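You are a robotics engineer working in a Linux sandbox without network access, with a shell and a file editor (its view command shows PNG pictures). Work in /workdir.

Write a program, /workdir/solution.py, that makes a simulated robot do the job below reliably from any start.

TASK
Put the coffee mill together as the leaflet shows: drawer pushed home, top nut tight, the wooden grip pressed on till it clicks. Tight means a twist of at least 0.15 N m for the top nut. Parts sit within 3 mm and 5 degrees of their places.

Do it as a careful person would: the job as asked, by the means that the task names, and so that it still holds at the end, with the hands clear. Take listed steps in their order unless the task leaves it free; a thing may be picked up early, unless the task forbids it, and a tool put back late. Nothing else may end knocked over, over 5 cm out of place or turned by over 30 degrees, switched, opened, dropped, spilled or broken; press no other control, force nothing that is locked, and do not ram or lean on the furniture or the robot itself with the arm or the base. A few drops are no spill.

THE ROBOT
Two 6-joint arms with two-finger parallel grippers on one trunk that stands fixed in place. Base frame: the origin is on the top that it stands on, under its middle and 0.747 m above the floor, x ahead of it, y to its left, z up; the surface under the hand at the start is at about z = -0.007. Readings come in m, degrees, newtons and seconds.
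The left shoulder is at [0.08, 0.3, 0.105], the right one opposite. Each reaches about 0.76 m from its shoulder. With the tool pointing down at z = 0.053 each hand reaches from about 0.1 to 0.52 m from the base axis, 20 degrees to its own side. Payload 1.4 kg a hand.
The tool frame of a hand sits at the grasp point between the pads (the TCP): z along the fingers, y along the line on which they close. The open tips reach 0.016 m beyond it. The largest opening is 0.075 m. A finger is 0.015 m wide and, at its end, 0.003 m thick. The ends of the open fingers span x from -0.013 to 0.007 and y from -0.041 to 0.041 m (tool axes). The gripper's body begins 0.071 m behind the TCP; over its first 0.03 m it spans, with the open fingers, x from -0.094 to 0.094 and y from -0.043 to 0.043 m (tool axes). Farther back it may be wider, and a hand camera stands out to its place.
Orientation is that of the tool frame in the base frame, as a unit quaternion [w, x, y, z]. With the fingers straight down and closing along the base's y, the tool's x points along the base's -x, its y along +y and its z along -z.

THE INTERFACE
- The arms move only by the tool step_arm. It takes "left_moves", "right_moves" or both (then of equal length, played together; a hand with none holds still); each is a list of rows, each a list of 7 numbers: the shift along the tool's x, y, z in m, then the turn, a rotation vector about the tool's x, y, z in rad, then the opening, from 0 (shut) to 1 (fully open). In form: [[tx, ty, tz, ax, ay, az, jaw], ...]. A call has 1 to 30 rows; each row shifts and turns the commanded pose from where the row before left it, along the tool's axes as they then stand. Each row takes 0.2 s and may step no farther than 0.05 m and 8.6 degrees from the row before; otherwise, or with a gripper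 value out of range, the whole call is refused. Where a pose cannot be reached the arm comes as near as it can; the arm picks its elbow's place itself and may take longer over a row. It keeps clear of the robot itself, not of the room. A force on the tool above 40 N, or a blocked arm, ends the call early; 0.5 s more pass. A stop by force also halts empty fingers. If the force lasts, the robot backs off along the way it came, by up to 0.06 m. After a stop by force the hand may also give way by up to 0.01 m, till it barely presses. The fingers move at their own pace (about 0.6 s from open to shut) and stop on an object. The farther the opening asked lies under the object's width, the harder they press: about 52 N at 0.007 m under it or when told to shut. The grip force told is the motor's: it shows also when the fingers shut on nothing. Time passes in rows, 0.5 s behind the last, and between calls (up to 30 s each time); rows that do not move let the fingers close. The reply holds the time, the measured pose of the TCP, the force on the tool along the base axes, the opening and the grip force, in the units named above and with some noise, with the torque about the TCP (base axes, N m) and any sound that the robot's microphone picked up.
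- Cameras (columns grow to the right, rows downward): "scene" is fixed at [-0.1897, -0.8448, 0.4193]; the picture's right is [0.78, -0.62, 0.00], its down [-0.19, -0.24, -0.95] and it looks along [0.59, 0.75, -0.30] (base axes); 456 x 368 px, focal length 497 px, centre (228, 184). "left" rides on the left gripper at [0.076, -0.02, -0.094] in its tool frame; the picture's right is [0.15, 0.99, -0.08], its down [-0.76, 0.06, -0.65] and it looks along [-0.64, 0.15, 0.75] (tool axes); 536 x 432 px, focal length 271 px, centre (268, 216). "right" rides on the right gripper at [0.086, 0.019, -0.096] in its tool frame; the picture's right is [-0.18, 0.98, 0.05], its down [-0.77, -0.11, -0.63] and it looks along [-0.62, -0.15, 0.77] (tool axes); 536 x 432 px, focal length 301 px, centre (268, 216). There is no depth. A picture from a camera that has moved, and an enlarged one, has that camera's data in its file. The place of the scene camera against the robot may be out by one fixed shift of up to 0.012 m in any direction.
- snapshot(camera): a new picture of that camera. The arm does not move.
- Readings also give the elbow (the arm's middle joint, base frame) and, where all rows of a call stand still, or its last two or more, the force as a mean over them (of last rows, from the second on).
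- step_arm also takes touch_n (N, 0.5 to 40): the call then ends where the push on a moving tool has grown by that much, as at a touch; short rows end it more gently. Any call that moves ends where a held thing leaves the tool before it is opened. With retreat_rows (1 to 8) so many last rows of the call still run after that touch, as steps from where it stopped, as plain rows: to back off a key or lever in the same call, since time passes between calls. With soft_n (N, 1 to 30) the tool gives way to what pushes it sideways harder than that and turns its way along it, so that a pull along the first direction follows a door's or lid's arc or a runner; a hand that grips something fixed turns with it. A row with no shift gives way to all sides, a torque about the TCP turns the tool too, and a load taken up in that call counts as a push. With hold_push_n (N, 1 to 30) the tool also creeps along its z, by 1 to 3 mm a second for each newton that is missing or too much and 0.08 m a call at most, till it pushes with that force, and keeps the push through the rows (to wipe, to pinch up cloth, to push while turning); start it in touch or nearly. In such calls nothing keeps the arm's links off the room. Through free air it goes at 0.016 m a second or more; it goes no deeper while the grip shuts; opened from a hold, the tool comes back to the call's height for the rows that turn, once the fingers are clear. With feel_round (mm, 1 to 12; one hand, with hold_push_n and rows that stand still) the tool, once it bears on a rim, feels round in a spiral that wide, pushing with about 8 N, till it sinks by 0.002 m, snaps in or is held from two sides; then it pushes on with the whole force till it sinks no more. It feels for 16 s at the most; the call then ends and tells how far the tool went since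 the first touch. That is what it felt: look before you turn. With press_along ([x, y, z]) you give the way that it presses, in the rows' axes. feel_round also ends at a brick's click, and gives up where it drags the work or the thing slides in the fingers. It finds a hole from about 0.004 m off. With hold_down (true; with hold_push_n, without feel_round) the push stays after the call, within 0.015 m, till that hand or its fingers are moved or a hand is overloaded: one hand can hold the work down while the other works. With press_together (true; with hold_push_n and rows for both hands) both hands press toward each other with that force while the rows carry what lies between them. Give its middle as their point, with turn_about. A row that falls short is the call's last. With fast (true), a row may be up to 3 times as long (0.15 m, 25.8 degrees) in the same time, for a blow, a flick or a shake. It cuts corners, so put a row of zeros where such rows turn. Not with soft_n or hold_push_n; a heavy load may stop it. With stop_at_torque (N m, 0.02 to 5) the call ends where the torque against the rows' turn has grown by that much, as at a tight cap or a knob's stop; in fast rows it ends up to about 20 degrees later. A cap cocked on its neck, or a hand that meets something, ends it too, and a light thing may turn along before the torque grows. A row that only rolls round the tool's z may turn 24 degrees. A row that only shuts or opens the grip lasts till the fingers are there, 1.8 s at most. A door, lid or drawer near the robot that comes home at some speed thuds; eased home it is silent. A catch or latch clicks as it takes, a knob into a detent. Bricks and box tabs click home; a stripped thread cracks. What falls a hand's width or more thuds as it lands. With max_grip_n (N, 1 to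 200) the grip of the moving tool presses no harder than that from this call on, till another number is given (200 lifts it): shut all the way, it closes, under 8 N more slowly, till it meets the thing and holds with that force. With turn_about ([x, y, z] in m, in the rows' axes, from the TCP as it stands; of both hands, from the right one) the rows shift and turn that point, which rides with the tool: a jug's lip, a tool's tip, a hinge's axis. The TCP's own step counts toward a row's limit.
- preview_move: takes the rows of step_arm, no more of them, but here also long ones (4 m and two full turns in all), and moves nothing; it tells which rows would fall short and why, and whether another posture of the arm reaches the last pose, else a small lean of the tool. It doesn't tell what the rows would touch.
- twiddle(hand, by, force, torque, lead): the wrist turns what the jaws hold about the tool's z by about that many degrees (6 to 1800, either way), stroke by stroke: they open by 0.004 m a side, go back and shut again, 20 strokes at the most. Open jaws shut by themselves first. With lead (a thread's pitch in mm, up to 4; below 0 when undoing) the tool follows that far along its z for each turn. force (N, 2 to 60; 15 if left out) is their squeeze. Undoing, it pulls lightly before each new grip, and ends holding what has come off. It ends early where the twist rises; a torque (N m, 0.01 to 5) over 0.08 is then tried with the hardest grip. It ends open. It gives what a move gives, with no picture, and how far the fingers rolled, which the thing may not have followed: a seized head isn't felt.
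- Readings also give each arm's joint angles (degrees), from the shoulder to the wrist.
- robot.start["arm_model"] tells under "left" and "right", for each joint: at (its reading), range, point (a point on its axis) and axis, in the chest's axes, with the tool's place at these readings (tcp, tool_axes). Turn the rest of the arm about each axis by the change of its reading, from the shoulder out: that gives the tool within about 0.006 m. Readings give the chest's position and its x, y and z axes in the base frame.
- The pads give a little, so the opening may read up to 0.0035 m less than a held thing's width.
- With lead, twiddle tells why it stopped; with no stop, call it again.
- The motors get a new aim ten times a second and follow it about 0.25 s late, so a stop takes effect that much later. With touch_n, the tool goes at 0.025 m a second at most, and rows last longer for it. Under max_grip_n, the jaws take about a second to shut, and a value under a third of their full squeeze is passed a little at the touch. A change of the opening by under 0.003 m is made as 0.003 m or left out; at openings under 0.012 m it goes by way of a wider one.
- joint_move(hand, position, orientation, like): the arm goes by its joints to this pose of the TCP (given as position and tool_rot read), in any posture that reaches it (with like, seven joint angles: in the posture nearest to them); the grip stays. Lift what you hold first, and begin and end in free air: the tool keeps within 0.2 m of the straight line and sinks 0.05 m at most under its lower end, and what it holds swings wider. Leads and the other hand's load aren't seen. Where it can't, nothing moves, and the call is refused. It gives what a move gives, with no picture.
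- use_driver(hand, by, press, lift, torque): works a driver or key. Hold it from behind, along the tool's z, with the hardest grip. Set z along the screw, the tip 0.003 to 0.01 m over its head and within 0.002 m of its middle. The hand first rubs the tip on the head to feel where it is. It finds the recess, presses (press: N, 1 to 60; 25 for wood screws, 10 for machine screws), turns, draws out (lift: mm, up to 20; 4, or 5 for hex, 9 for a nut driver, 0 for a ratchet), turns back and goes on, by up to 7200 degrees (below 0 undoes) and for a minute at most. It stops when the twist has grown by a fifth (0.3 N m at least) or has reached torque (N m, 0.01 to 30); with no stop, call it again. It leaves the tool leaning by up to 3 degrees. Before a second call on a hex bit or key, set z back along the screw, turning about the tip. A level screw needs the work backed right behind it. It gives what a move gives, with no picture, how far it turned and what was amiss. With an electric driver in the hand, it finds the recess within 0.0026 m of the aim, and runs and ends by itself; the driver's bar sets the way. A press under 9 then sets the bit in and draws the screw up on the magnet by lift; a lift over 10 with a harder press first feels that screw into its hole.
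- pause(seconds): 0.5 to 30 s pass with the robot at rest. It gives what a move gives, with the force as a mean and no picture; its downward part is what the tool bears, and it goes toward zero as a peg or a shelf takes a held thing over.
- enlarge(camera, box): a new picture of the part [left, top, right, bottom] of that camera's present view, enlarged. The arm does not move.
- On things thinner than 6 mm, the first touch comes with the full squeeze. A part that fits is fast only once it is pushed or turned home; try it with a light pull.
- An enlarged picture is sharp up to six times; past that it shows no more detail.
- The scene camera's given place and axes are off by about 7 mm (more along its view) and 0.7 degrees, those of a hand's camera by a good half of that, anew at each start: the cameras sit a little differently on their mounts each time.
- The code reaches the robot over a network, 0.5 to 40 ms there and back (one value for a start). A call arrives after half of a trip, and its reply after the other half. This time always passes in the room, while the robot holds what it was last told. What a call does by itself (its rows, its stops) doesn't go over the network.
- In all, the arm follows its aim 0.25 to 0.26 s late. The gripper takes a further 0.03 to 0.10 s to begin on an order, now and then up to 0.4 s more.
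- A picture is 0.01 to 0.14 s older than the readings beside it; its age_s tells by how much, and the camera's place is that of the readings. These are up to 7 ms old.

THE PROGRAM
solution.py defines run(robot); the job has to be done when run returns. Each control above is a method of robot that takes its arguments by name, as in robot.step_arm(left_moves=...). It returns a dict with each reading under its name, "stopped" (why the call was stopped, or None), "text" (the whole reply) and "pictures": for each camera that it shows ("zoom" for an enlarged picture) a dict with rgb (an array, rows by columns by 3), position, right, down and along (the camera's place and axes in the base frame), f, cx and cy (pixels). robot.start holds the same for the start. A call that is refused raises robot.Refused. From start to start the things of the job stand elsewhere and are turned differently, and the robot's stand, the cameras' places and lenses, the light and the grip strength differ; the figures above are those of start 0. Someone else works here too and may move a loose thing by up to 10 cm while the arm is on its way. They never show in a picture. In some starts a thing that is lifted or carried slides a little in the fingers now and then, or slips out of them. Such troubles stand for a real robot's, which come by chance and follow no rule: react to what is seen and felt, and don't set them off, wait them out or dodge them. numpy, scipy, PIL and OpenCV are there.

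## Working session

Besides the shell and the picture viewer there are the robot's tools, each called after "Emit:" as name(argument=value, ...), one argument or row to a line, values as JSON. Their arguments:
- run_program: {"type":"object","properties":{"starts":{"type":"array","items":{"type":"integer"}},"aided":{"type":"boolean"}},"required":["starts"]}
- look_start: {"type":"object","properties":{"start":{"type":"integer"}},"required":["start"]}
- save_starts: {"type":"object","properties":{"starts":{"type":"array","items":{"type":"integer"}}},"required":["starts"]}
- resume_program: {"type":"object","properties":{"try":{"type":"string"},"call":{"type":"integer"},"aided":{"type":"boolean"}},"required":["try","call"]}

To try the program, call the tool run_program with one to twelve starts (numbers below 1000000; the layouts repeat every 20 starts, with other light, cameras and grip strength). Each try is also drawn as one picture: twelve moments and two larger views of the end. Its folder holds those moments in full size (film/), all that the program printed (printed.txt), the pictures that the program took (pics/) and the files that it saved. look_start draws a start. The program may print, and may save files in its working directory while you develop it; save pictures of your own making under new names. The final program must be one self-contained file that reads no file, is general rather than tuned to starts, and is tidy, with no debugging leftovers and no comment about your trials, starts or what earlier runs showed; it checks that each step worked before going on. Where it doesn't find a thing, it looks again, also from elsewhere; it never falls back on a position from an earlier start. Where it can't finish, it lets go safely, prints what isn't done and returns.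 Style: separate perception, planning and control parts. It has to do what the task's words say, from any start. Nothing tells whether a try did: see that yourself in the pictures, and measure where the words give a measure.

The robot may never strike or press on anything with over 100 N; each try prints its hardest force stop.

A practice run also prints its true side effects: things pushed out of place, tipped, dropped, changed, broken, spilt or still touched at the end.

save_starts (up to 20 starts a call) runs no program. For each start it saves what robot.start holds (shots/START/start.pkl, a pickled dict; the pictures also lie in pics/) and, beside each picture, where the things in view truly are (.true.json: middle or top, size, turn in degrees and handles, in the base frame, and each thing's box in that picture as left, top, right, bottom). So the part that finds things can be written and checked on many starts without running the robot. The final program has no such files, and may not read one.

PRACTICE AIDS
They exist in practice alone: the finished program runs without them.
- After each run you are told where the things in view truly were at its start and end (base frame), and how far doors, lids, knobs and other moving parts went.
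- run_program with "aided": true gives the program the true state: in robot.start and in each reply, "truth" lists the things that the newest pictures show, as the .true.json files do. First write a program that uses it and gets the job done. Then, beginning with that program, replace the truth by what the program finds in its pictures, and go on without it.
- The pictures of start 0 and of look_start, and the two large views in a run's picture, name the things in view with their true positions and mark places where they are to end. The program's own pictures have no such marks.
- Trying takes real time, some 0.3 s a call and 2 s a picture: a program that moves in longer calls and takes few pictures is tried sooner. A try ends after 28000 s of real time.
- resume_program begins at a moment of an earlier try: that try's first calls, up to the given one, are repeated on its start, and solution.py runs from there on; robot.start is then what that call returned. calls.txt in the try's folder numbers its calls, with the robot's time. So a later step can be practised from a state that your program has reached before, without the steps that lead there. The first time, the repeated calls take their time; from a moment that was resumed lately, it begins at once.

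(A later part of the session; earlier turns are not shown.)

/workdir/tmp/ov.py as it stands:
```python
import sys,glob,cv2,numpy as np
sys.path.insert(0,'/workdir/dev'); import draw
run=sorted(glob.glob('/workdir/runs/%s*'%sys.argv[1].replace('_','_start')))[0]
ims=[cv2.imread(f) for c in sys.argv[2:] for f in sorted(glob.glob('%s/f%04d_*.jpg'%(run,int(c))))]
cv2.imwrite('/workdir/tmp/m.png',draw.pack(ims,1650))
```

```bash
cd /workdir && cat src/50_planning.py
```

```text
# ---------------------------------------------------------------------------
# Planning: clearance, routes and viewpoints
# ---------------------------------------------------------------------------

FINGER_POINTS = np.array([(x, y, z) for z in (16, 9, 2, -11, -22, -34, -46)
                          for x in np.linspace(7, np.interp(-z, (-16, 11, 34, 46), (-3, -28, -58, -94)), 2 + (16 - z) // 15)
                          for y in (0, np.interp(-z, (-16, 11, 46), (3, 6, 21)))]) * MM
HAND_BALLS = np.array([(x, y, -70, 22) for x in (-84, -58, -32, -6) for y in (-45, -15, 15, 45)]
                      + [(-44, 0, z, 37) for z in (-110, -145, -180)] + [(-82, 0, -100, 26), (10, 0, -118, 14),
                                                                         (45, 0, -113, 16)]) * MM
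TRUNK_BALLS = np.array([(-0.12 * z, 0, z, 0.058) for z in np.arange(0, 0.7, 0.05)])
FAR = 0.06  # clearances beyond this count as this


def joint_room(q):
    """How far the joints stay from their limits; negative or NaN where they can't get there."""
    return np.minimum(q - JOINT_MIN, JOINT_MAX - q).min(-1)


def arm_balls(arm, q):
    """Balls (centre and radius) that cover an arm, but for its fingers."""
    joints = apply(arm.calibration.base, arm_points(q))
    shares = [(0, s) for s in (0.4, 0.6, 0.8)] + [(1, s) for s in np.linspace(0, 1, 6)] + [(2, 0.6)]
    links = np.stack([joints[..., k, :] * (1 - s) + joints[..., k + 1, :] * s for k, s in shares], -2)
    wrist_motor = joints[..., 3:, :] - 0.065 * (turn(2, q[..., 0]) @ turn(1, q[..., 1:4].sum(-1)))[..., None, :3, 0]
    camera = apply(arm.calibration.mount, [0, 0, -13 * MM])
    hand = apply(arm.pose_at(q), np.vstack([HAND_BALLS[:, :3], camera]))
    return as_balls(np.concatenate([links, wrist_motor, hand], -2),
                    np.r_[np.full(len(shares), 0.05), 0.048, HAND_BALLS[:, 3], 0.023])


def as_balls(points, radii=0.0):
    return np.concatenate([points, np.broadcast_to(radii, points.shape[:-1])[..., None]], -1)


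def finger_balls(arm, q, gap):
    one = FINGER_POINTS + [0, gap / 2, 0]
    return as_balls(apply(arm.pose_at(q), np.vstack([one, one * [1, -1, 1]])))


def cover(arm, q, gap):
    """Balls that cover a whole arm."""
    return np.concatenate([arm_balls(arm, q), finger_balls(arm, q, gap)[..., ::3, :] + [0, 0, 0, 3 * MM]], -2)


def apart(balls, others):
    """For each row of balls, the least distance to any of the other balls."""
    others = np.reshape(others, (-1, 4))
    gaps = (cdist(balls[..., :3].reshape(-1, 3), others[:, :3]) - others[:, 3]).min(1)
    return (gaps.reshape(balls.shape[:-1]) - balls[..., 3]).min(-1)


def nearest(bodies, balls):
    """For each row of balls, the least distance to any of the bodies."""
    points, radii = balls[..., :3], balls[..., 3]
    out = np.full(points.shape[:-1], FAR)
    for body in bodies:
        corners = body.corners()
        beyond = np.maximum(corners.min(0) - points, points - corners.max(0)).max(-1)
        near = beyond - radii < np.minimum(out.min(-1, keepdims=True), FAR / 2)
        if near.any():
            out[near] = np.minimum(out[near], body.distance(points[near]) - radii[near])
    return out.min(-1)


def shortfall(value, least, enough):
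    """A cost that is 0 where there is enough of something, 1 at the least that will do and infinite below it."""
    return np.where(value >= least, np.maximum(enough - value, 0) / (enough - least), np.inf)


def posture_cost(q):
    """What it costs for joints to be near their limits, or for the arm to reach far; worst of the first axis."""
    reach = norm(tool_pose(q)[..., :2, 3], axis=-1).max(0)
    return 1.8 * shortfall(joint_room(q).min(0), 4 * DEG, 16 * DEG) + np.fmax(reach - 0.42, 0) / 0.08


def cheapest(options):
    return min(options, key=lambda option: option.cost, default=None)


def distance_from_site(sites, points):
    """How far some points are from the ground that the mill, its drawer and the hand behind that need."""
    local = apply(inverse(sites), points) / MM
    lane = np.where(local[..., 2] > 14, 155, 100)
    beyond = [np.abs(local[..., :2]) - 64, np.stack([np.abs(local[..., 0]) - 35, np.abs(local[..., 1] + lane) - lane], -1)]
    return norm(np.maximum(beyond, 0), axis=-1).min((0, 2)) * MM


@contextlib.contextmanager
def supposing(thing, attribute, value):
    """Plans as if something were otherwise."""
    real = getattr(thing, attribute)
    setattr(thing, attribute, value)
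    try:
        yield
    finally:
        setattr(thing, attribute, real)


class Planner:
    """Finds postures and routes that keep an arm clear of everything."""

    def __init__(self, scene, arms):
        self.scene, self.arms = scene, list(arms)
        self.random = np.random.default_rng(1)
        postures = self.random.uniform(np.array([-110, -45, 30, 10, -75, -110]) * DEG,
                                       np.array([110, 60, 140, 82, 75, 110]) * DEG, (150000, 6))
        tools = tool_pose(postures)
        sound = (tools[:, 2, 2] < -0.2) & (np.abs(tools[:, 2, 3] - 0.12) < 0.18) & (norm(tools[:, :2, 3], axis=1) > 0.16)
        self.postures, self.tools = postures[sound], tools[sound]

    def other(self, arm):
        return next(other for other in self.arms if other is not arm)

    def clearance(self, arm, q, gap=None, load=None, part=None):
        """Least distance of the arm from all else, for each posture; `load` is a body posed in the tool frame.

        With `part`, the hand is about to take or place that part: the fingers may then come close to things,
        the load may touch what it goes on, and the other arm is taken to make way.
        """
        solid, tips = arm_balls(arm, q), finger_balls(arm, q, arm.gap if gap is None else gap)
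        bodies = [body for body in self.scene.parts.values() if body not in (arm.load, part)]
        slack = 0 if part is None else 3 * MM
        out = np.minimum(nearest(bodies + [part] * (load is None and slack > 0), solid), nearest(bodies, tips) + slack)
        if load is not None:
            carried = as_balls(apply(arm.pose_at(q), load.skin()))
            passed = [body for body in bodies if not slack or body not in self.scene.stack]
            out = np.minimum(out, nearest(passed, carried))
            tips = np.concatenate([tips, carried], -2)
        balls = np.concatenate([solid, tips], -2)
        room = self.scene.room.distance(balls[..., :3])
        above_table = balls[..., 2] + 3 * slack * (balls[..., 3] == 0)
        other = self.other(arm)
        robot = [TRUNK_BALLS, *([(*a.shoulder[:2], z, radius) for z in (0.03, 0.11)]
                                for a, radius in ((arm, 0.065), (other, 0.11)))]
        if part is None:
            robot.append(cover(other, other.q, other.gap))
        moving = np.concatenate([solid[:, 3:], tips[:, ::3]], -2)
        folded = norm(moving[:, 8:, None, :3] - solid[:, None, :3, :3], axis=-1) - moving[:, 8:, 3:] - solid[0, 0, 3]
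        return np.min([out, (np.minimum(room, above_table) - balls[..., 3]).min(1), apart(moving, np.vstack(robot)),
                       folded.min((1, 2))], axis=0)

    def route(self, arm, goal, margin=18 * MM):
        """Joint waypoints to a posture; near its two ends the route may be as tight as they are."""
        load = None if arm.load is None else arm.load.at(arm.hold)
        ends = np.array([arm.q, goal])
        if not joint_room(goal) > 0:
            raise Trouble(f"a pose is out of the {arm.side} arm's reach")
        tight = self.clearance(arm, ends, load=load) - 1.5 * MM
        weights = np.array([1, 1, 1, 0.6, 0.5, 0.3])

        def free(a, b):
            q = np.linspace(a, b, 2 + int(norm((b - a) * weights) / (2 * DEG)))
            need = np.minimum(margin, (tight + 0.06 * norm((q[:, None] - ends) * weights, axis=-1)).min(1))
            return all(np.all(self.clearance(arm, q[k::4], load=load) >= need[k::4]) for k in (0, 2, 1, 3) if k < len(q))

        if free(*ends):
            return [goal]
        raised = arm.joints_at(lifted(arm.pose_at(ends)[:, None], np.array([0.04, 0.09, 0.15]))).reshape(-1, 6)
        nodes = np.vstack([ends, raised[np.isfinite(raised).all(1)]])
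        known = {}
        for scatter in (0.15, 0.3, 0.5, 0.8):
            fresh = (ends[0] + self.random.uniform(-0.1, 1.1, (120, 1)) * (ends[1] - ends[0])
                     + self.random.normal(size=(120, 6)) * scatter - np.array([0, 0.5, 0.3, 0, 0, 0]) * scatter)
            nodes = np.vstack([nodes, fresh])
            nodes[2:] = np.clip(nodes[2:], JOINT_MIN + 5 * DEG, JOINT_MAX - 5 * DEG)
            costs = cdist(nodes * weights, nodes * weights) + 0.05
            shut = self.clearance(arm, nodes, load=load) < np.r_[-1, -1, np.full(len(nodes) - 2, margin)]
            costs[shut] = costs[:, shut] = 0
            for _ in range(120):
                for (i, j), is_free in known.items():
                    costs[i, j] = costs[j, i] = costs[i, j] * is_free
                before = dijkstra(costs, indices=1, return_predecessors=True)[1]
                if before[0] < 0:
                    break
                chain = [0]
                while chain[-1] != 1:
                    chain.append(before[chain[-1]])
                for pair in itertools.pairwise(chain):
                    if pair not in known:
                        known[pair] = free(*nodes[list(pair)])
                if all(known[pair] for pair in itertools.pairwise(chain)):
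                    return list(nodes[chain[1:]])
        raise Trouble(f"no free way for the {arm.side} arm")

    def viewpoint(self, arm, points, distance, elevation, merit=None, blockers=(), keep_off=None, floor=0.06):
        """A free posture from which the hand's camera sees the points.

        `merit` rates the directions from the points to the camera; the arm stays away from the balls `keep_off`
        and above the height `floor`.
        """
        cameras = arm.calibration.base @ self.tools @ arm.calibration.mount
        middle = np.mean(points, axis=0)
        local, offset = apply(inverse(cameras), middle), cameras[:, :3, 3] - middle
        across, down = (local[:, :2] / np.maximum(local[:, 2:], 1e-6)).T
        score = (-((norm(offset, axis=1) - distance) / 0.08) ** 2
                 - ((np.arcsin(unit(offset)[:, 2]) - elevation) / (18 * DEG)) ** 2
                 - 0.3 * norm(self.postures - arm.q, axis=1) + (merit(unit(offset)) if merit else 0))
        score -= 40 * (np.maximum(np.abs(across) - 0.5, 0) + np.maximum(np.abs(down + 0.25) - 0.2, 0)).clip(max=1)
        best, best_score = None, -np.inf
        for batch in np.argsort(-score)[:6000].reshape(-1, 20):
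            if score[batch[0]] < best_score:
                break
            balls = cover(arm, self.postures[batch], arm.opening)
            good = (balls[..., 2] - balls[..., 3])[:, 3:].min(1) > floor
            if keep_off is not None:
                good &= apart(balls, keep_off) > 0.04
            if good.any():
                good &= self.clearance(arm, self.postures[batch]) > 22 * MM
            for k in batch[good]:
                score[k] -= 12 * np.mean(np.any([body.hides(points, cameras[k, :3, 3]) for body in blockers], axis=0))
                if score[k] > best_score:
                    best, best_score = k, score[k]
        if best is None:
            raise Trouble(f"no place for the {arm.side} camera to look from")
        dbg("viewpoint", best_score, level=2)  #DBG
        return self.postures[best]

    def effort(self, arm, paths, gap, part, least=4 * MM):
        """What each of some tool paths to a part costs an arm."""
        q = arm.joints_at(paths.swapaxes(0, 1))
        costs = posture_cost(q)
        live = np.isfinite(costs)
        if live.any():
            space = np.min([self.clearance(arm, some[live], gap, part=part) for some in q], axis=0)
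            costs[live] += 2.2 * shortfall(space, least, 3 * least + 3 * MM)
        return costs

    def reach(self, paths, grasps, part):
        """Of some tool paths to a part, one for each of the grasps, the best as a transfer of the bare tool, or None."""
        totals = {arm: grasps.costs + self.effort(arm, paths, grasps.width, part) for arm in self.arms}
        return cheapest(Transfer(arm, grasps.tools[total.argmin()], grasps.width, paths[total.argmin()], total.min())
                        for arm, total in totals.items() if np.isfinite(total.min()))

    def taking(self, arm, body, grasps, least=1.5 * MM):
        tools = body.pose @ grasps.tools
        paths = np.stack([lifted(tools, hover_height(body, tools)), tools], 1)
        return self.effort(arm, paths, opening_for(grasps.width), body, least)

    def transfer(self, body, grasps, ways, way_costs=0.0):
        """The best arm, grasp and way, or None. A way lists the part's poses from free air to its place."""
        found = []
        for arm in [arm for arm in self.arms if arm.load is body] or self.arms:
            if arm.load is body:
                grasps = Grasps(inverse(arm.hold)[None], np.zeros(1), grasps.width)
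            puts = arm.joints_at(ways.swapaxes(0, 1)[:, :, None] @ grasps.tools)
            costs = grasps.costs + np.reshape(way_costs, (-1, 1)) + posture_cost(puts)
            if arm.load is not body:
                live = np.isfinite(costs).any(0)
                costs[:, live] += self.taking(arm, body, replace(grasps, tools=grasps.tools[live]))
            order = np.argsort(costs, axis=None)[:min(200, np.isfinite(costs).sum())]
            for way, grasp in zip(*np.unravel_index(order, costs.shape)):
                load = body.at(inverse(grasps.tools[grasp]))
                if self.clearance(arm, puts[:, way, grasp], grasps.width + 8 * MM, load, body).min() > 3 * MM:
                    found.append(Transfer(arm, grasps.tools[grasp], grasps.width, ways[way], costs[way, grasp]))
                    break
        return cheapest(found)

    def fitting(self, name):
        """The transfer that brings a part to its place on the mill, or None."""
        body = self.scene.parts[name]
        return self.transfer(body, grasps_for(name, body), *ways_for(name, self.scene.parts))

    def push(self):
        """The fingertips' way behind the drawer's knob, from well clear of it to just beyond home."""
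        options, parts = pushers(), self.scene.parts
        paths = drawer_pose(parts["mill"], [58, 42, -6], [8, 0, 0]) @ options.tools[:, None]
        return self.reach(paths, options, parts["drawer"])

    def clamp(self):
        options, parts = clamps(self.scene.parts["crank"]), self.scene.parts
        paths = parts["crank"].pose @ options.tools[:, None] @ lifted(np.eye(4), np.array([-40 * MM, 0]))
        return self.reach(paths, options, parts["grip"])

    def nut_work(self):
        """How to turn the nut and hold the crank back, so that the crank's end stays where it is easy to reach."""
        mill, crank, nut = (self.scene.parts[name] for name in ("mill", "crank", "nut"))
        found = []
        for arm, side, pitch in itertools.product(self.arms, np.array([0, -15, 15]) * DEG, np.array([30, 36]) * DEG):
            helper, yaw = self.other(arm), heading(arm.shoulder - nut.middle()) + side
            q = arm.joints_at(nut_tools(nut, yaw + STROKE, pitch))
            cost = posture_cost(q) + (abs(side) + 3 * pitch - 90 * DEG) / (60 * DEG)
            if not np.isfinite(cost) or self.clearance(arm, q, opening_for(24 * MM), part=nut).min() < 5 * MM:
                continue
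            swept = cover(arm, q, opening_for(24 * MM))
            for azimuth in heading(helper.shoulder - nut.middle()) + np.arange(-45, 46, 10) * DEG:
                post = post_tools(mill, azimuth)
                post_q = helper.joints_at(post)
                total = cost + posture_cost(post_q) + shortfall(abs(wrap(azimuth - heading(crank.pose[:3, 0]))), 17 * DEG, 25 * DEG)
                if np.isfinite(total):
                    total += (2 * shortfall(apart(cover(helper, post_q, 0), swept).min(), 8 * MM, 30 * MM)
                              + shortfall(self.clearance(helper, post_q, 0, part=crank).min(), 6 * MM, 20 * MM))
                if np.isfinite(total):
                    found.append(NutWork(arm, yaw, pitch, post, azimuth, total))
        return cheapest(found)

    def site(self, fixed):
        """Where the mill should stand, and the names of the parts in the way there; `fixed` ones have to stay."""
        mill = self.scene.parts["mill"]
        grid = np.meshgrid(np.arange(0.255, 0.42, 0.015), np.arange(-0.12, 0.13, 0.015), 0, ALL_ROUND)
        sites = np.concatenate([[mill.pose], (shift(np.stack(grid[:3], -1)) @ turn(2, grid[3])).reshape(-1, 4, 4)])
        reach = np.max([norm(sites[:, :2, 3] - arm.shoulder[:2], axis=1) for arm in self.arms], axis=0)
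        costs = np.maximum(reach - 0.39, 0) / 0.025 + norm(sites[:, :2, 3] - mill.pose[:2, 3], axis=1) / 0.3
        costs[1:] += 1.6 + np.abs(wrap(heading(sites[1:, :3, 0]) - heading(mill.pose[:3, 0]))) / np.pi
        costs += shortfall(self.scene.room.distance(apply(sites, mill.shape.skin)).min(1), 18 * MM, 50 * MM)
        live = np.isfinite(costs)
        with supposing(self.scene, "parts", {}):
            costs[live] += np.min([sum(self.effort(arm, lane_tools(mill.at(sites[live, None]), up), 0, mill.at(shift(-UP)), least)
                                       for up, least in ((0, 5 * MM), (45, 14 * MM))) for arm in self.arms], axis=0)
        crowding = {name: 1.2 * np.minimum(shortfall(distance_from_site(sites, body.skin()), 16 * MM, 45 * MM), 1)
                    for name, body in self.scene.parts.items() if body not in self.scene.stack}
        costs += sum(some * (1 + 9 * (name in fixed) * some ** 4) for name, some in crowding.items())
        best = np.inf, None, []
        for k in np.argsort(costs)[:40]:
            if costs[k] < best[0] - 0.3:
                names = sorted((name for name in crowding if self.hinders(name, mill.at(sites[k]))), key="drawer".__eq__)
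                total = costs[k] + sum(20 if name in fixed else 1.2 - crowding[name][k] for name in names)
                best = min(best, (total, sites[k], names), key=lambda option: option[0])
        if best[1] is None:
            raise Trouble("no place where the mill could be worked on")
        dbg("site", best[1][:3, 3] / MM, heading(best[1][:3, 0]) / DEG, "cost", best[0], costs[0], best[2])  #DBG
        return best[1:]

    def hinders(self, name, mill):
        """Whether a part would be in the way of a mill and its drawer, or too near it to be taken."""
        body, hopper = self.scene.parts[name], self.scene.parts["hopper"]
        space = distance_from_site(mill.pose[None], body.skin())[0]
        if space < 16 * MM or space > 0.1 or name == "holder":
            return space < 16 * MM
        tower = {"mill": mill}
        if name not in ("drawer", "shaft", "ring", "hopper"):
            tower["hopper"] = hopper.at(stacked(mill, [SEATED["hopper"] + 10])[0, 0])
        with supposing(self.scene, "parts", tower):
            return min(self.taking(arm, body, grasps_for(name, body), 5 * MM).min() for arm in self.arms) > 2.2

    def mill_move(self, site):
        """The transfer that brings the mill to its site, turned as nearly right as one grasp allows."""
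        mill = self.scene.parts["mill"]
        ways = lifted((site @ turn(2, ALL_ROUND))[:, None], np.array([25 * MM, 0]))
        return self.transfer(mill, grasps_for("mill", mill), ways, 2 * np.abs(wrap(ALL_ROUND)) + 2 * (ALL_ROUND > 0))

    def aside(self, name, site):
        """The transfer that sets a part down clear of the mill's site, where it is easy to take."""
        body, mill = self.scene.parts[name], self.scene.parts["mill"]
        resting = body.at(turn(1, RESTS[name][0] * DEG))
        resting.pose = shift(-resting.middle() * [1, 1, 0]) @ settled(resting)
        radius = norm(resting.skin()[:, :2], axis=1).max()
        spots = ground_cells(np.array([[0.1, -0.6], [0.5, 0.61]]), 0.02).reshape(-1, 3)
        others = np.vstack([other.skin() for other in self.scene.parts.values() if other is not body])
        space = np.min([cdist(spots[:, :2], others[:, :2]).min(1), distance_from_site(shift(-spots) @ site, [[0, 0, 0]]),
                        self.scene.room.bare(spots)], axis=0) - radius
        reach = np.min([norm(spots[:, :2] - arm.shoulder[:2], axis=1) for arm in self.arms], axis=0)
        costs = (2 * shortfall(space, 12 * MM, 60 * MM) + ((reach - 0.3) / 0.09) ** 2
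                 + norm(spots[:, :2] - body.middle()[:2], axis=1) / 0.3)
        found = []
        for _ in range(10):
            k = costs.argmin()
            if costs[k] >= min([move.cost - 1 for move in found], default=np.inf):
                break
            poses = shift(spots[k]) @ turn(2, ALL_ROUND[::2]) @ resting.pose
            follow_up = []
            for pose in poses[:1] if name in ROUND else poses:
                with supposing(mill, "pose", site), supposing(body, "pose", pose), supposing(self, "arms", self.empty_handed()):
                    follow_up.append(getattr(self.fitting(name), "cost", 8))
            ways = lifted(poses[:, None], np.array([30 * MM, 0]))
            moves = (self.transfer(body, grasps, ways, costs[k] + np.array(follow_up))
                     for grasps in (grasps_for(name, body), *spare_grasps(name, body)))
            move = next(filter(None, moves), None)
            found += [move] if move else []
            costs[norm(spots - spots[k], axis=1) < 0.07] = np.inf
        return cheapest(found)

    def empty_handed(self):
        arms = [copy.copy(arm) for arm in self.arms]
        for arm in arms:
            arm.load = None
        return arms
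```

```bash
cd /workdir && cat dev/harness.py dev/t.py lg src/21_shapes.py src/22_gripper.py; ./lg 033_0 160 'candidate' | cut -c1-220 | head -60
```

```text
"""dev only: logging, overlays, checkpoints"""
import sys,os,pickle,time,traceback,copy,glob
import lib,draw,aid
from lib import *
np.set_printoptions(precision=1,suppress=True,linewidth=200)
P=None; LOG=None
class Proxy:
    def __init__(s,robot,n=0): s.r=robot; s.n=n; s.start=robot.start; s.Refused=robot.Refused; s.truth={}; s.t=0; s.last=robot.start; s.note(robot.start)
    def note(s,r):
        s.t=r.get('t',s.t)
        for t in r.get('truth',[]):
            o=s.truth.get(t['name'])
            if o and LOG and t['name'] in aid.NAMES.values() and o['foot_top_z'][0]<.012 and t['foot_top_z'][0]<.012 and norm(np.subtract(t['centre'],o['centre']))>.012: dbg('MOVED',t['name'],o['centre'],t['centre'],o['yaw'],t['yaw'])
            s.truth[t['name'] if t['name'] not in('tube cap','leaflet') else (t['name'],*np.round(t['centre'],2))]=t
    def __getattr__(s,name):
        if name.startswith('__'): raise AttributeError(name)
        def f(**k):
            s.n+=1
            r=getattr(s.r,name)(**k); s.note(r); s.last=r
            odd=[l for l in r['text'].split('\n') if l.strip() and not l.startswith(('t:','left_','right_','chest','truth','left joints allow','right joints allow'))]
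            if name not in('snapshot','enlarge') and odd and odd!=['Done.']: dbg('TEXT',' | '.join(odd)[:400],level=2)
            return r
        return f
NFIT=[0]; KEEP=os.environ.get('KEEP',1)
def fmt(x): return '%.2f'%x if isinstance(x,(float,np.floating)) else str(x)
def dbg(*a,level=1):
    line='%d %.0fs '%(P.n,P.t)+' '.join(map(fmt,a))
    LOG.write(line+'\n'); LOG.flush()
    if level<1: print(line)
def dbg_state(rig,paths):
    for arm,p in paths.items():
        r=rig.reply; T=arm.tool
        dbg('  ',arm.side[0],'at',T[:3,3]/MM,'miss',(T[:3,3]-arm.pose_at(p[-1])[:3,3])/MM,'dq',(arm.q-p[-1])/DEG,'F',np.array(r[arm.side+'_ft_force']),'gap %.1f'%(arm.gap/MM),level=3)
def name_of(b): return next((n for n,s in SHAPES.items() if s is b.shape),'x')
def dbg_fit(fit):
    NFIT[0]+=1; tag='f%04d_%d_%s'%(P.n,NFIT[0],'_'.join(name_of(b) for b in fit.bodies[:2]))
    dbg('fit',tag,' '.join('%s %.2f'%(name_of(b),fit.support(b)) for b in fit.bodies),'|',*[(fit.state*fit.spread)[6*k:6*k+6]/[MM,MM,MM,DEG,DEG,DEG] for k in range(min(4,len(fit.freedoms)))],level=2)
    if len(fit.views)<=5:
        cv2.imwrite(tag+'.jpg',draw.pack([draw.overlay(fit,v) for v in fit.views],1700)[...,::-1],[cv2.IMWRITE_JPEG_QUALITY,90])
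class Pk(pickle.Pickler):
    def persistent_id(s,o):
        if isinstance(o,Proxy): return 'robot'
        if isinstance(o,Shape): return next((n for n,x in SHAPES.items() if x is o),None)
class Un(pickle.Unpickler):
    def persistent_load(s,i): return P if i=='robot' else SHAPES[i]
def _vs(self): return {**self.__dict__,'cache':{}}
lib.View.__getstate__=_vs
def dbg_mark(job,name):
    dbg('MARK',name,level=1); job.count=getattr(job,'count',-1)+1 if job.title==name else 0; job.title=name
    Pk(open('ck_%04d.pkl'%P.n,'wb')).dump((job,P.truth,{k:v for k,v in P.start.items()}))
def rel(name,ref='mill'):
    """true pose of a part against the mill, from the truth (mm, deg)"""
    if not P.truth: return ''
    t,m=P.truth[aid.NAMES[name]],P.truth[aid.NAMES[ref]]; M=aid.truth_body(ref,m,m['size'][2]/.103)
    return 'TRUE %s c=%s yaw %.0f tilt %.0f z %s'%(name,apply(inverse(M.pose),t['centre'])/MM,wrap(t['yaw']-m['yaw'],360),t.get('tilt',0),(np.array(t['foot_top_z'])-m['foot_top_z'][0])/MM)
def begin(robot,resume=None):
    global P,LOG
    P=Proxy(robot,resume[1] if resume else 0); LOG=open('log.txt','w')
    lib.dbg,lib.dbg_fit,lib.dbg_state,lib.dbg_mark,lib.dbg_true=dbg,dbg_fit,dbg_state,dbg_mark,rel
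    if not hasattr(lib,'_patched'): draw.patch(lib); lib._patched=1
    if resume:
        job,P.truth,P.start=Un(open(glob.glob('/workdir/runs/%03d*/ck_%04d.pkl'%resume if isinstance(resume[0],int) else '/workdir/runs/%s/ck_%04d.pkl'%resume)[0],'rb')).load()
        return P,job
    return P,None
import harness as H, lib, traceback, time
from lib import *
from harness import dbg,dbg_mark,rel
def start(robot,resume=None): return H.begin(robot,resume)
def full(robot,resume=None,until=None,attempts=None):
    P,job=H.begin(robot,resume); t0=time.time()
    if attempts: lib.ATTEMPTS=attempts
    try:
        if job is None: job=Assembly(P); job.survey(); job.title=job.steps()[0][0]
        steps=job.steps(); k=[s[0] for s in steps].index(job.title)
        if resume and job.count: job.recover()
        for s in steps[k:]:
            if until and until in s[0]: job.title=s[0]; dbg_mark(job,s[0]); return
            job.attempt(*s)
        job.finish(); print('DONE')
    except Trouble as e: print('GAVE UP',job.title,e)
    except Exception: print(traceback.format_exc()[-900:])
    finally: print(P.n,'calls %.0fs'%(time.time()-t0))
#!/bin/bash
# lg RUN FROMCALL [grep -v pattern]
awk -v n=${2:-0} '$1>=n' $(ls -d /workdir/runs/${1/_/_start}* | head -1)/log.txt | grep -Ev "^[0-9]+ [0-9]+s (learn|pulse${3:+|$3})" | sed -E 's/  */ /g; s/\[ /[/g; s/ \]/]/g; s/ [0-9]+s / /; s/([ [-])0\.([0-9])/\1.\2/g; s/-?0\.([] ])/0\1/g' | cut -c1-${W:-200}
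SHAPES = {
    "mill": Shape(
        Block((-62.7, 62.7), (-54, 62.7), (3.5, 13), 2.5),
        *(Lathe([(0, 0), (7, 0), (7, 3.5), (0, 3.5)], (x, y, 0)) for x in (-47, 47) for y in (-42, 47)),
        Block((-60.8, 60.8), (-60.8, 60.8), (79, 90), 2.5, bore=31),
        Block((-53, -29.5), (-53, 53), (13, 79)),
        Block((29.5, 53), (-53, 53), (13, 79)),
        Block((-29.5, 29.5), (-53, -44), (49, 79)),
        Block((-29.5, 29.5), (44, 53), (13, 79)),
        Lathe([(16, 79), (32, 79), (32, 90), (29.3, 90), (29.3, 101), (27.4, 103), (22.1, 103), (21, 101.9),
               (21, 90), (16, 90)], slot=4.5),
        Block((-29.5, 29.5), (-8, 8), (58, 68), bore=5.5),
        Lathe([(3.9, 58), (7, 58), (7, 68), (3.9, 68)])),
    "drawer": Shape(
        Block((-28.5, 28.5), (0, 7.3), (0, 34.7)),
        *(prism([(23.8 * side, 7.3), (28.3 * side, 7.3), (28.3 * side, 91), (26.3 * side, 96.8),
                 (23.8 * side, 96.8)], (0, 32.8)) for side in (1, -1)),
        Block((-23.8, 23.8), (92.1, 96.8), (0, 31)),
        Block((-23.8, 23.8), (7.3, 92.1), (0, 3.8)),
        Lathe([(0, 0), (3.2, 0), (3.2, 5), (7.4, 9.6), (7.4, 14.4), (4.5, 17.4), (0, 17.4)], (0, 0, 18.5), np.pi / 2)),
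    "holder": Shape(Block((-28.6, 28.6), (-28.6, 28.6), (0, 24.7), 1.5)),
    "shaft": Shape(
        Lathe([(0, 0), (3, 0), (3, 20.7), (13.2, 20.7), (13.2, 24), (5.6, 47.6), (4.8, 47.6), (4.8, 118.5),
               (0, 118.5)]),
        Convex(hexagon(7.6, (118.5, 127.4)) + hexagon(5.5, (129.9,))),
        Lathe([(0, 129.9), (2.9, 129.9), (2.9, 138.4), (1.9, 140), (0, 140)])),
    "ring": Shape(
        Lathe([(15, 0), (20.6, 0), (20.6, 21), (17.6, 21), (12.9, 2.6)]),
        Block((20, 27.5), (-2.6, 2.6), (3, 11)),
        Block((-27.5, -20), (-2.6, 2.6), (3, 11))),
    "hopper": Shape(
        Lathe([(30.3, 0), (33.7, 0), (33.7, 22.7), (39.1, 33), (42, 46), (42.9, 61), (40.8, 61), (40, 46), (37.1, 34),
               (30.3, 23)]),
        Lathe([(5.4, 39), (9.9, 39), (9.9, 50), (5.4, 50)])),
    "lid": Shape(Lathe([(5.5, 5.8), (37, 5.8), (37, 0), (39.5, 0), (39.5, 5.8), (43.7, 5.8), (43.7, 8.7), (11.4, 8.7),
                        (11.4, 22), (5.5, 22)])),
    "collar": Shape(Lathe([(5.2, 0), (14, 0), (14, 10.7), (6.3, 10.7), (5.2, 9.6)])),
    "crank": Shape(
        Lathe([(4.2, 0), (10.5, 0), (10.5, 11.2), (4.2, 11.2)]),
        Block((9, 74), (-5.5, 5.5), (0.3, 7.3), 0.8),
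        Lathe([(0, 0), (8.3, 0), (8.3, 8.1), (2.9, 8.1), (2.9, 25.7), (1.8, 27.5), (0, 27.5)], (80.2, 0, 0))),
    "nut": Shape(Lathe([(0, 0), (8, 0), (8, 4.6), (11.7, 4.6), (11.7, 15.8), (10.1, 18.1), (0, 18.1)])),
    "grip": Shape(Lathe([(0, 0), (8.5, 0), (8.1, 6), (11.5, 14), (12.9, 19.5), (13, 26), (10.2, 31.5), (5.2, 34.4),
                         (0, 34.4)])),
}
ROUND = ("hopper", "lid", "collar", "nut")  # parts that look the same from every side
FINGER_SECTIONS = [  # tool z, then the ranges of x and of y from the pad outward (mm)
    (16, (-3, 5.8), (0, 2.7)), (-11, (-28, 7), (0.9, 6)), (-34, (-58, 7), (1.6, 16)), (-54, (-94, 7), (2.2, 23))]
FINGERS = [Shape(*(Convex([(x, sign * y, z) for z, xs, ys in pair for x in xs for y in ys])
                   for pair in itertools.pairwise(FINGER_SECTIONS))) for sign in (1, -1)]
PALM = Shape(Block((-98, 10), (-62, 62), (-86, -54)))
MOTOR = Shape(Lathe([(0, -195), (29, -195), (29, -86), (0, -86)], (-44, 0, 0)))
FULL_GAP = 75 * MM
TIP = 16 * MM  # how far the fingers reach beyond the TCP


def gripper_bodies(tool, gap):
    """The two fingers, the palm and the motor of a gripper."""
    fingers = [Body(shape, tool @ shift([0, sign * gap / 2, 0])) for shape, sign in zip(FINGERS, (1, -1))]
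    return fingers + [Body(PALM, tool), Body(MOTOR, tool)]
160 fit f0160_20_drawer drawer .77 | [-.3 -.7 .7 0 -.1 -.5] [-.1 .9 .2 .1 .1 .3]
161 l at [136.3 89.7 88.6] miss [-2.8 5.4 -2.9] dq [0 .2 -.2 1.8 .6 .1] F [2.7 -.9 2.5] gap 56.9
163 fit f0163_21_drawer_mill drawer .80 mill .66 | [-.1 .1 .1 -.2 0 .1] [0 .4 .9 -.3 -.3 .2] [.3 .6 1.3 0 0 .2]
164 l at [136.9 86.4 47.7] miss [-1.4 3.4 -2.3] dq [-.2 .1 .1 .9 -.1 -.2] F [1.5 1.1 2.] gap 56.9
166 fit f0166_22_drawer_mill drawer .82 mill .68 | [0 .1 0 0 .1 0] [.5 1.5 -.9 0 -.1 .1] [-.6 .7 -2.3 0 0 .1]
166 trim 0 [3.8 -5.8 .1 -1. -.4 0]
167 l at [139.1 82.2 45.5] miss [-.8 1.9 -.9] dq [0 0 0 .5 .1 0] F [-.3 2.2 .1] gap 56.9
167 trim 1 [1.1 -1.9 1.7 -.8 0 -.2]
169 fit f0169_23_drawer_mill drawer .82 mill .73 | [-.1 0 0 0 0 -.1] [1. 1.6 -.6 0 -.2 .2] [.3 -.1 .8 0 0 0]
169 trim 0 [6.5 -7. 2.5 -.9 .1 -.2]
170 l at [145.3 78.7 43.2] miss [-.9 2.5 -3.4] dq [-.1 .6 0 .6 -.1 -.5] F [-2.8 3. -.5] gap 56.9
170 trim 1 [.3 -3.4 4.8 -.6 -.2 -.2]
171 trim 2 [.5 .2 .4 .1 .3 .5]
172 l at [151.1 73. 40.9] miss [-5.4 7.9 -5.8] dq [-.3 .2 .1 2.3 .6 -.2] F [-5.2 5.5 -1.8] gap 56.9
174 fit f0174_24_drawer_mill drawer .80 mill .74 | [.1 0 0 0 0 .1] [.8 .8 -.8 0 -.2 .2] [2.5 -.9 -.6 0 0 -.5]
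174 out 99.02 86 TRUE drawer c=[-2.1 -112.9 22.] yaw 0 tilt 3 z [1. 43.]
174 TROUBLE the drawer is stuck
174 MARK put the drawer in
175 l at [151.3 73.5 40.4] miss [.2 .6 -.4] dq [.1 0 .1 0 .1 .2] F [-1.8 .6 -1.4] gap 56.9
176 MOVED mill drawer [.178, .046, .015] [.165, .056, .014] -135.00 -135.00
176 l at [139.3 83.1 39.9] miss [-.5 -1.9 -.5] dq [-.3 .7 -.3 -.3 0 0] F [2.9 -4. .6] gap 56.9
177 l at [141.4 79.8 92.3] miss [2.1 -3.4 .8] dq [.2 .3 0 -1. -.1 .1] F [-1.3 -.6 -3.1] gap 56.9
178 r at [150.4 -139.7 147.] miss [.1 .2 0] dq [0 .1 0 0 0 -.1] F [.6 -1. -2.1] gap .0
178 viewpoint -4.29
179 r at [149.3 -139. 146.9] miss [-.4 0 -.3] dq [0 -.1 .1 -.1 -.1 -.1] F [0 .7 -2.1] gap .0
181 fit f0181_25_mill mill .65 | [.5 -.2 1.5 0 0 -.4] [1.1 -.7 .3 -.1 0 -.1]
182 l at [140.5 80.4 91.4] miss [0 -2.4 1.2] dq [.3 .5 -.5 0 .5 -.3] F [1.2 1. -3.7] gap 56.9
184 fit f0184_26_drawer_mill drawer .79 mill .65 | [-.1 .1 .1 0 0 .1] [-.8 .9 -.7 -.2 0 .1] [-.6 .9 -.7 0 0 -.2]
185 l at [141.3 87.1 47.3] miss [-.2 2.8 -1.4] dq [.2 .1 -.1 .8 .1 -.2] F [-1.1 -1.4 3.6] gap 56.9
187 fit f0187_27_drawer_mill drawer .84 mill .63 | [.2 -.1 0 -.1 0 -.1] [-.2 1.1 -1.2 -.2 0 .2] [-.8 -.9 -1.1 0 0 .5]
187 trim 0 [2.3 -6.4 0 -.6 -.3 .2]
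188 l at [142.4 83.3 43.2] miss [-1. 2.5 -2.8] dq [0 .5 -.1 .6 .1 0] F [-1.4 2.8 -.7] gap 56.9
188 trim 1 [1.1 -2.8 4.5 -.9 -.3 .2]
189 trim 2 [-1.6 -1.3 -.6 -.1 .4 -.2]
191 fit f0191_28_drawer_mill drawer .82 mill .68 | [.1 -.1 0 0 0 .1] [.3 1. -1.3 -.1 0 .2] [0 -.1 .1 0 0 .1]
191 trim 0 [3.2 -6.4 -.6 -.1 .4 -.2]
192 l at [147.6 78.7 43.2] miss [-.7 2.6 -2.] dq [.1 .2 0 .7 .2 -.1] F [-2.3 2. -.4] gap 56.9
192 trim 1 [.6 -3.1 3.3 -.1 -.1 .1]
193 trim 2 [.1 1. .3 .6 .3 .5]
194 trim 3 [-.4 .7 .4 .7 .1 .2]
195 l at [153.8 73.1 39.6] miss [-4.9 8.3 -6.3] dq [.1 -.1 .5 1.8 1. .1] F [-5.8 7.2 -1.5] gap 56.9
197 fit f0197_29_drawer_mill drawer .77 mill .74 | [0 -.1 0 0 0 0] [.1 .4 -1. -.2 -.1 .3] [2.5 -1. .1 0 0 -.6]
197 out 98.95 86 TRUE drawer c=[-1.5 -112.9 21.] yaw 0 tilt 3 z [1. 42.]
197 TROUBLE the drawer is stuck
197 MARK put the drawer in
198 l at [154.2 73. 38.9] miss [.4 -.1 -.7] dq [.1 .4 -.1 0 0 .2] F [-1. -.9 .2] gap 56.9
199 MOVED mill drawer [.18, .045, .014] [.169, .055, .013] -136.00 -136.00
199 l at [143.2 82.6 38.7] miss [.6 -2.3 -.1] dq [.3 .5 -.2 -.6 .4 .3] F [2.5 -4.1 1.1] gap 56.9
200 l at [144.4 80.9 91.4] miss [1.2 -1.7 1.3] dq [.1 .2 -.3 -.2 -.1 -.1] F [-2.2 0 -4.2] gap 56.9
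201 r at [148.7 -138.9 147.1] miss [0 0 .2] dq [0 0 0 0 0 0] F [.7 .3 -.3] gap .0
201 viewpoint -4.29
202 r at [150.1 -139.4 147.5] miss [.4 -.4 .3] dq [0 0 0 .1 .2 0] F [.7 -1.6 -1.3] gap .0
204 fit f0204_30_mill mill .68 | [.8 -.7 .9 0 0 -.4] [.8 -.4 0 -.1 .1 -.1]
205 l at [141.5 83.2 91.1] miss [-1.6 .4 1.2] dq [0 -.3 -.2 .5 .6 .4] F [1.8 .9 -3.8] gap 56.9
207 fit f0207_31_drawer_mill drawer .80 mill .67 | [-.1 0 .1 0 -.1 0] [0 .8 .4 -.2 -.2 .2] [-.4 .7 .6 0 0 .2]
208 l at [147.1 86.2 49.2] miss [2.8 2.8 .1] dq [.4 .1 -.3 .7 -.6 .1] F [-2.9 0 1.8] gap 56.9
210 fit f0210_32_drawer_mill drawer .83 mill .66 | [.1 0 0 -.1 .1 -.1] [-.1 1. -1.3 0 -.1 .1] [-.8 -.4 -1.8 0 0 0]
210 trim 0 [-1.6 -6.9 -2.8 -.7 .3 -.6]
211 l at [145.1 81.6 44.7] miss [-1.3 1.5 -1.8] dq [0 .3 -.1 .5 .4 .2] F [-1.7 2.4 -1.1] gap 56.9
211 trim 1 [1.7 -1.3 3. -.9 -.6 .4]
```

```bash
cd /workdir && cat src/32_fit.py && ./py tmp/ov.py 033_0 169 174
```

```text
# ---------------------------------------------------------------------------
# Perception: fitting shape models to the edges in pictures
# ---------------------------------------------------------------------------

def spread(across, up, tip, yaw):
    """Standard deviations of a pose, from mm and degrees."""
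    return np.array([across * MM, across * MM, up * MM, tip * DEG, tip * DEG, yaw * DEG])


def sample(image, pixels):
    """The image's values at (rows, columns, 2) pixel positions; zero outside it."""
    return cv2.remap(image, pixels.astype(np.float32), None, cv2.INTER_LINEAR)


def gradients(view):
    """The picture's gradient tensor (xx, xy, yy) over brightness and colour, in units of its grain."""
    if "gradients" not in view.cache:
        red, green, blue = np.log(view.rgb.astype(np.float32) + 25).transpose(2, 0, 1)
        tensor = 0
        for channel, blur, floor in (((red + green + blue) / 3, 0.8, 0.0045), (red - blue, 1.1, 0.003),
                                     (green - (red + blue) / 2, 1.1, 0.002)):
            smooth = cv2.GaussianBlur(channel, (0, 0), blur)
            dx, dy = (cv2.Scharr(smooth, cv2.CV_32F, k, 1 - k, scale=1 / 32) for k in (1, 0))
            grain = max(1.3 * float(np.percentile(np.hypot(dx, dy)[::3, ::3], 30)), floor)
            tensor = tensor + np.dstack([dx * dx, dx * dy, dy * dy]) / grain ** 2
        view.cache["gradients"] = tensor
    return view.cache["gradients"]


def edge_strength(view, pixels, normals):
    """How clearly the picture changes across, and not along, an edge."""
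    xx, xy, yy = sample(gradients(view), pixels).transpose(2, 0, 1)
    nx, ny = normals.T[:, :, None].astype(np.float32)
    across = np.maximum(xx * nx * nx + 2 * xy * nx * ny + yy * ny * ny, 0)
    return np.maximum(np.sqrt(across) - 1.5 * np.sqrt(np.maximum(xx + yy - across, 0)) - 1, 0)


@dataclass
class Outline:
    """The visible edge samples of one body in one picture."""
    rows: np.ndarray
    points: np.ndarray
    pixels: np.ndarray
    normals: np.ndarray
    slopes: np.ndarray  # pixels along the normal per metre that the point moves
    weights: np.ndarray


def outline(body, view, blockers=(), limit=400):
    edges = body.shape.edges
    sight = apply(inverse(body.pose), view.pose[:3, 3]) / body.scale - edges[:, :3]
    first, second = (np.einsum("ij,ij->i", edges[:, k:k + 3], sight) > 0 for k in (6, 9))
    rows = np.flatnonzero((first != second) | (first & second & (edges[:, 12] > 0)))
    edges, rim = edges[rows], (first != second)[rows]
    outward = unit(edges[:, 6:9] + edges[:, 9:12])
    sideways = unit(np.cross(edges[:, 3:6], sight[rows]))
    outward[rim] = (sideways * np.sign((sideways * outward).sum(1, keepdims=True)))[rim]
    points = apply(body.pose, (edges[:, :3] + edges[:, 13:] * outward) * body.scale)
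    pixels, depth = view.project(points)
    keep = np.flatnonzero(view.contains(pixels, 3) & (depth > 0.02))
    keep = keep[::1 + len(keep) // (2 * limit)]
    for blocker in (body, *(b for b in blockers if b is not body)):
        probes = points[keep] + 0.3 * MM * outward[keep] @ body.pose[:3, :3].T
        keep = keep[~blocker.hides(probes, view.pose[:3, 3])]
    points, pixels = points[keep], pixels[keep]
    ahead, _ = view.project(points + 1e-4 * edges[keep, 3:6] @ body.pose[:3, :3].T)
    normals = unit(ahead - pixels)[:, ::-1] * [1, -1]
    local = np.c_[normals * view.f, -((pixels - view.centre) * normals).sum(1)] / depth[keep, None]
    weights = np.where(rim, 1.0, np.where(edges[:, 13] > 0, 0.15, 0.7))[keep]
    return Outline(rows[keep], points, pixels, normals, local @ view.pose[:3, :3].T, weights)


@dataclass(eq=False)
class Freedom:
    """Bodies or views that may move together, about a pivot, within a spread (base axes)."""
    members: list
    spread: np.ndarray
    pivot: np.ndarray = None

    def __post_init__(self):
        self.pivot = np.array(self.members[0].pose[:3, 3] if self.pivot is None else self.pivot)

    def move(self, twist):
        motion = about(self.pivot, from_twist(twist))
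        self.pivot = self.pivot + twist[:3]
        for member in self.members:
            member.pose = motion @ member.pose


def camera_freedoms(views):
    return [Freedom([view], spread(1.2, 1.2, 0.2, 0.2)) for view in views]


class Fit:
    """Moves bodies and cameras within their freedoms till the models' edges lie on the pictures'."""

    def __init__(self, bodies, views, freedoms, blockers=(), scale_spread=0.0):
        self.bodies, self.views, self.freedoms = bodies, views, freedoms
        self.blockers = [blocker for blocker in blockers if blocker not in bodies]
        self.spread = np.concatenate([f.spread for f in freedoms] + [[scale_spread]])
        self.state = np.zeros(len(self.spread))  # in units of the spread
        self.random = np.random.default_rng(0)

    def poses(self):
        return [(member, member.pose) for freedom in self.freedoms for member in freedom.members]

    def run(self, search=True):
        if search:
            self.measure(None)
            self.move(self.search())
        for tolerances in ((4, 3, 2, 2), (1.5, 1, 1, 1)):
            self.measure(3 * tolerances[0])
            self.move(self.settle(tolerances))
        return self

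    def measure(self, reach):
        """Reads the edge strength along each sample's normal, and how each freedom moves the sample."""
        self.outlines, slopes = [], []
        for view in self.views:
            for body in self.bodies:
                line = outline(body, view, self.bodies + self.blockers + view.gripper() + view.others)
                columns = [np.c_[line.slopes, np.cross(line.points - f.pivot, line.slopes)]
                           * ((body in f.members) - (view in f.members)) for f in self.freedoms]
                growth = (line.slopes * (line.points - body.pose[:3, 3])).sum(1, keepdims=True)
                if len(line.points):
                    self.outlines.append((body, view, line))
                    slopes.append(np.hstack(columns + [growth]) * self.spread)
        if not slopes:
            raise Trouble("the thing looked for isn't in view")
        self.slopes = np.vstack(slopes)
        self.weights = np.concatenate([line.weights for _, _, line in self.outlines])
        per_metre = np.concatenate([norm(line.slopes, axis=1) for _, _, line in self.outlines])
        self.blur = np.hypot(0.6, 0.17 * MM * per_metre)  # pixels by which a right match may be off
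        wanted = 2.7 * np.percentile(norm(self.slopes, axis=1), 90) if reach is None else reach * self.blur.max()
        self.reach = int(np.clip(wanted, 4, 110))
        steps = np.arange(-self.reach, self.reach + 1)[:, None]
        self.strength = np.vstack([edge_strength(view, line.pixels[:, None] + steps * line.normals[:, None],
                                                 line.normals) for _, view, line in self.outlines])

    def search(self):
        """A particle search over all freedoms, from coarse to fine."""
        pick = np.sort(self.random.permutation(len(self.slopes))[:450])
        slopes, strength = self.slopes[pick].astype(np.float32), self.strength[pick]
        merit = strength / (strength + 3) * self.weights[pick, None].astype(np.float32)
        blur = self.blur[pick]
        values, axes = np.linalg.eigh((slopes / blur[:, None]).T @ (slopes / blur[:, None]) / len(pick))
        particles = self.random.normal(size=(900, len(self.state))) * self.random.uniform(0.2, 1.3, (900, 1))
        start = (np.arange(len(pick)) * merit.shape[1]).astype(np.int32)
        for width in np.geomspace(max(0.45 * np.sqrt(values.sum()), 1.5), 1.2, 9):
            field_ = np.zeros_like(merit)
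            sizes = np.round(width * blur).astype(int)
            for size in np.unique(sizes):
                wide = ndimage.maximum_filter1d(merit[sizes == size], size + 1, axis=1)
                field_[sizes == size] = ndimage.uniform_filter1d(wide, 2 * size + 1, axis=1)
            field_[:, [0, -1]] = field_.mean(1, keepdims=True)
            at = np.clip(particles.astype(np.float32) @ slopes.T + (self.reach + 0.5), 0, 2 * self.reach)
            score = 160 * field_.ravel()[at.astype(np.int32) + start].mean(1) - 0.5 * (particles ** 2).sum(1)
            best = particles[np.argsort(-score)[:40]]
            jitter = np.minimum(0.35, 0.45 * width / np.sqrt(np.maximum(values, 1e-9)))
            noise = self.random.normal(size=(560, len(jitter))) * self.random.uniform(0.2, 1, (560, 1)) * jitter
            particles = np.vstack([best, best[(40 * self.random.random(560) ** 2).astype(int)] + noise @ axes.T])
            particles -= particles @ axes[:, values < 1e-3] @ axes[:, values < 1e-3].T
        return best[0]

    def settle(self, tolerances):
        """Robust least squares on the nearest clear edge of each sample."""
        left, here, right = self.strength[:, :-2], self.strength[:, 1:-1], self.strength[:, 2:]
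        merit = np.where((here > left) & (here >= right), here / (here + 3), 0)
        offsets = np.arange(1 - self.reach, self.reach) + np.clip(
            0.5 * (right - left) / np.maximum(2 * here - left - right, 1e-6), -0.5, 0.5)
        rows, step = np.arange(len(merit)), np.zeros(len(self.state))
        for tolerance in tolerances:
            miss = (offsets - (self.slopes @ step)[:, None]) / (tolerance * self.blur[:, None])
            likely = merit / (1 + 0.5 * miss ** 2) ** 2
            best = likely.argmax(1)
            weight = 0.5 * self.weights * likely[rows, best] / (tolerance * self.blur) ** 2
            step = np.linalg.solve(self.slopes.T * weight @ self.slopes + np.eye(len(step)),
                                   self.slopes.T @ (weight * offsets[rows, best]) - self.state)
        self.misses = offsets[rows, best] - self.slopes @ step
        self.hits = np.minimum(2 * merit[rows, best], 1) * (np.abs(self.misses) < 1.6 * self.blur)
        return step

    def move(self, step):
        self.state += step
        change = step * self.spread
        for k, freedom in enumerate(self.freedoms):
            freedom.move(change[6 * k:6 * k + 6])
        for body in self.bodies:
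            body.scale *= 1 + change[-1]

    def tally(self, body=None, where=None):
        """How many of a body's edge samples are confirmed, and how many are in view; `where` picks by x, y, z (mm)."""
        chosen = np.concatenate([np.full(len(line.rows), body in (None, owner))
                                 & (where is None or where(*(owner.shape.edges[line.rows, :3] / MM).T))
                                 for owner, _, line in self.outlines])
        return (self.hits * self.weights)[chosen].sum(), self.weights[chosen].sum()

    def support(self, body=None, where=None):
        """The share of a body's visible edges that the pictures confirm."""
        confirmed, visible = self.tally(body, where)
        return confirmed / (visible + 4)


def restore(poses):
    for thing, pose in poses:
        thing.pose = pose


def best_fit(bodies, views, freedoms, blockers, least, yaws=(), where=None):
    """Fits ever more loosely till the first body is well confirmed; None, with nothing moved, if it never is.

    It is the first freedom that is loosened. With `yaws`, it is also tried turned by each of them,
    and the edges picked by `where` decide.
    """
    best, best_score, best_poses = None, -np.inf, []
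    for slack in (1, 2.5, 6):
        for yaw in yaws if len(yaws) and slack < 6 else [0]:
            own = [replace(freedom, spread=freedom.spread * (1 if k else slack)) for k, freedom in enumerate(freedoms)]
            fit = Fit(bodies, views, own, blockers)
            own[0].move(np.r_[0, 0, 0, yaw * bodies[0].pose[:3, 2]])
            score = fit.run().support(bodies[0]) + (fit.support(bodies[0], where) if where else 0) - 0.01 * slack
            if score > best_score:
                best, best_score, best_poses = fit, score, fit.poses()
            restore(fit.before)
        if best.support(bodies[0]) > least + 0.2:
            break
    dbg_fit(best)  #DBG
    if best.support(bodies[0]) < least:
        return None
    restore(best_poses)
    return best
```

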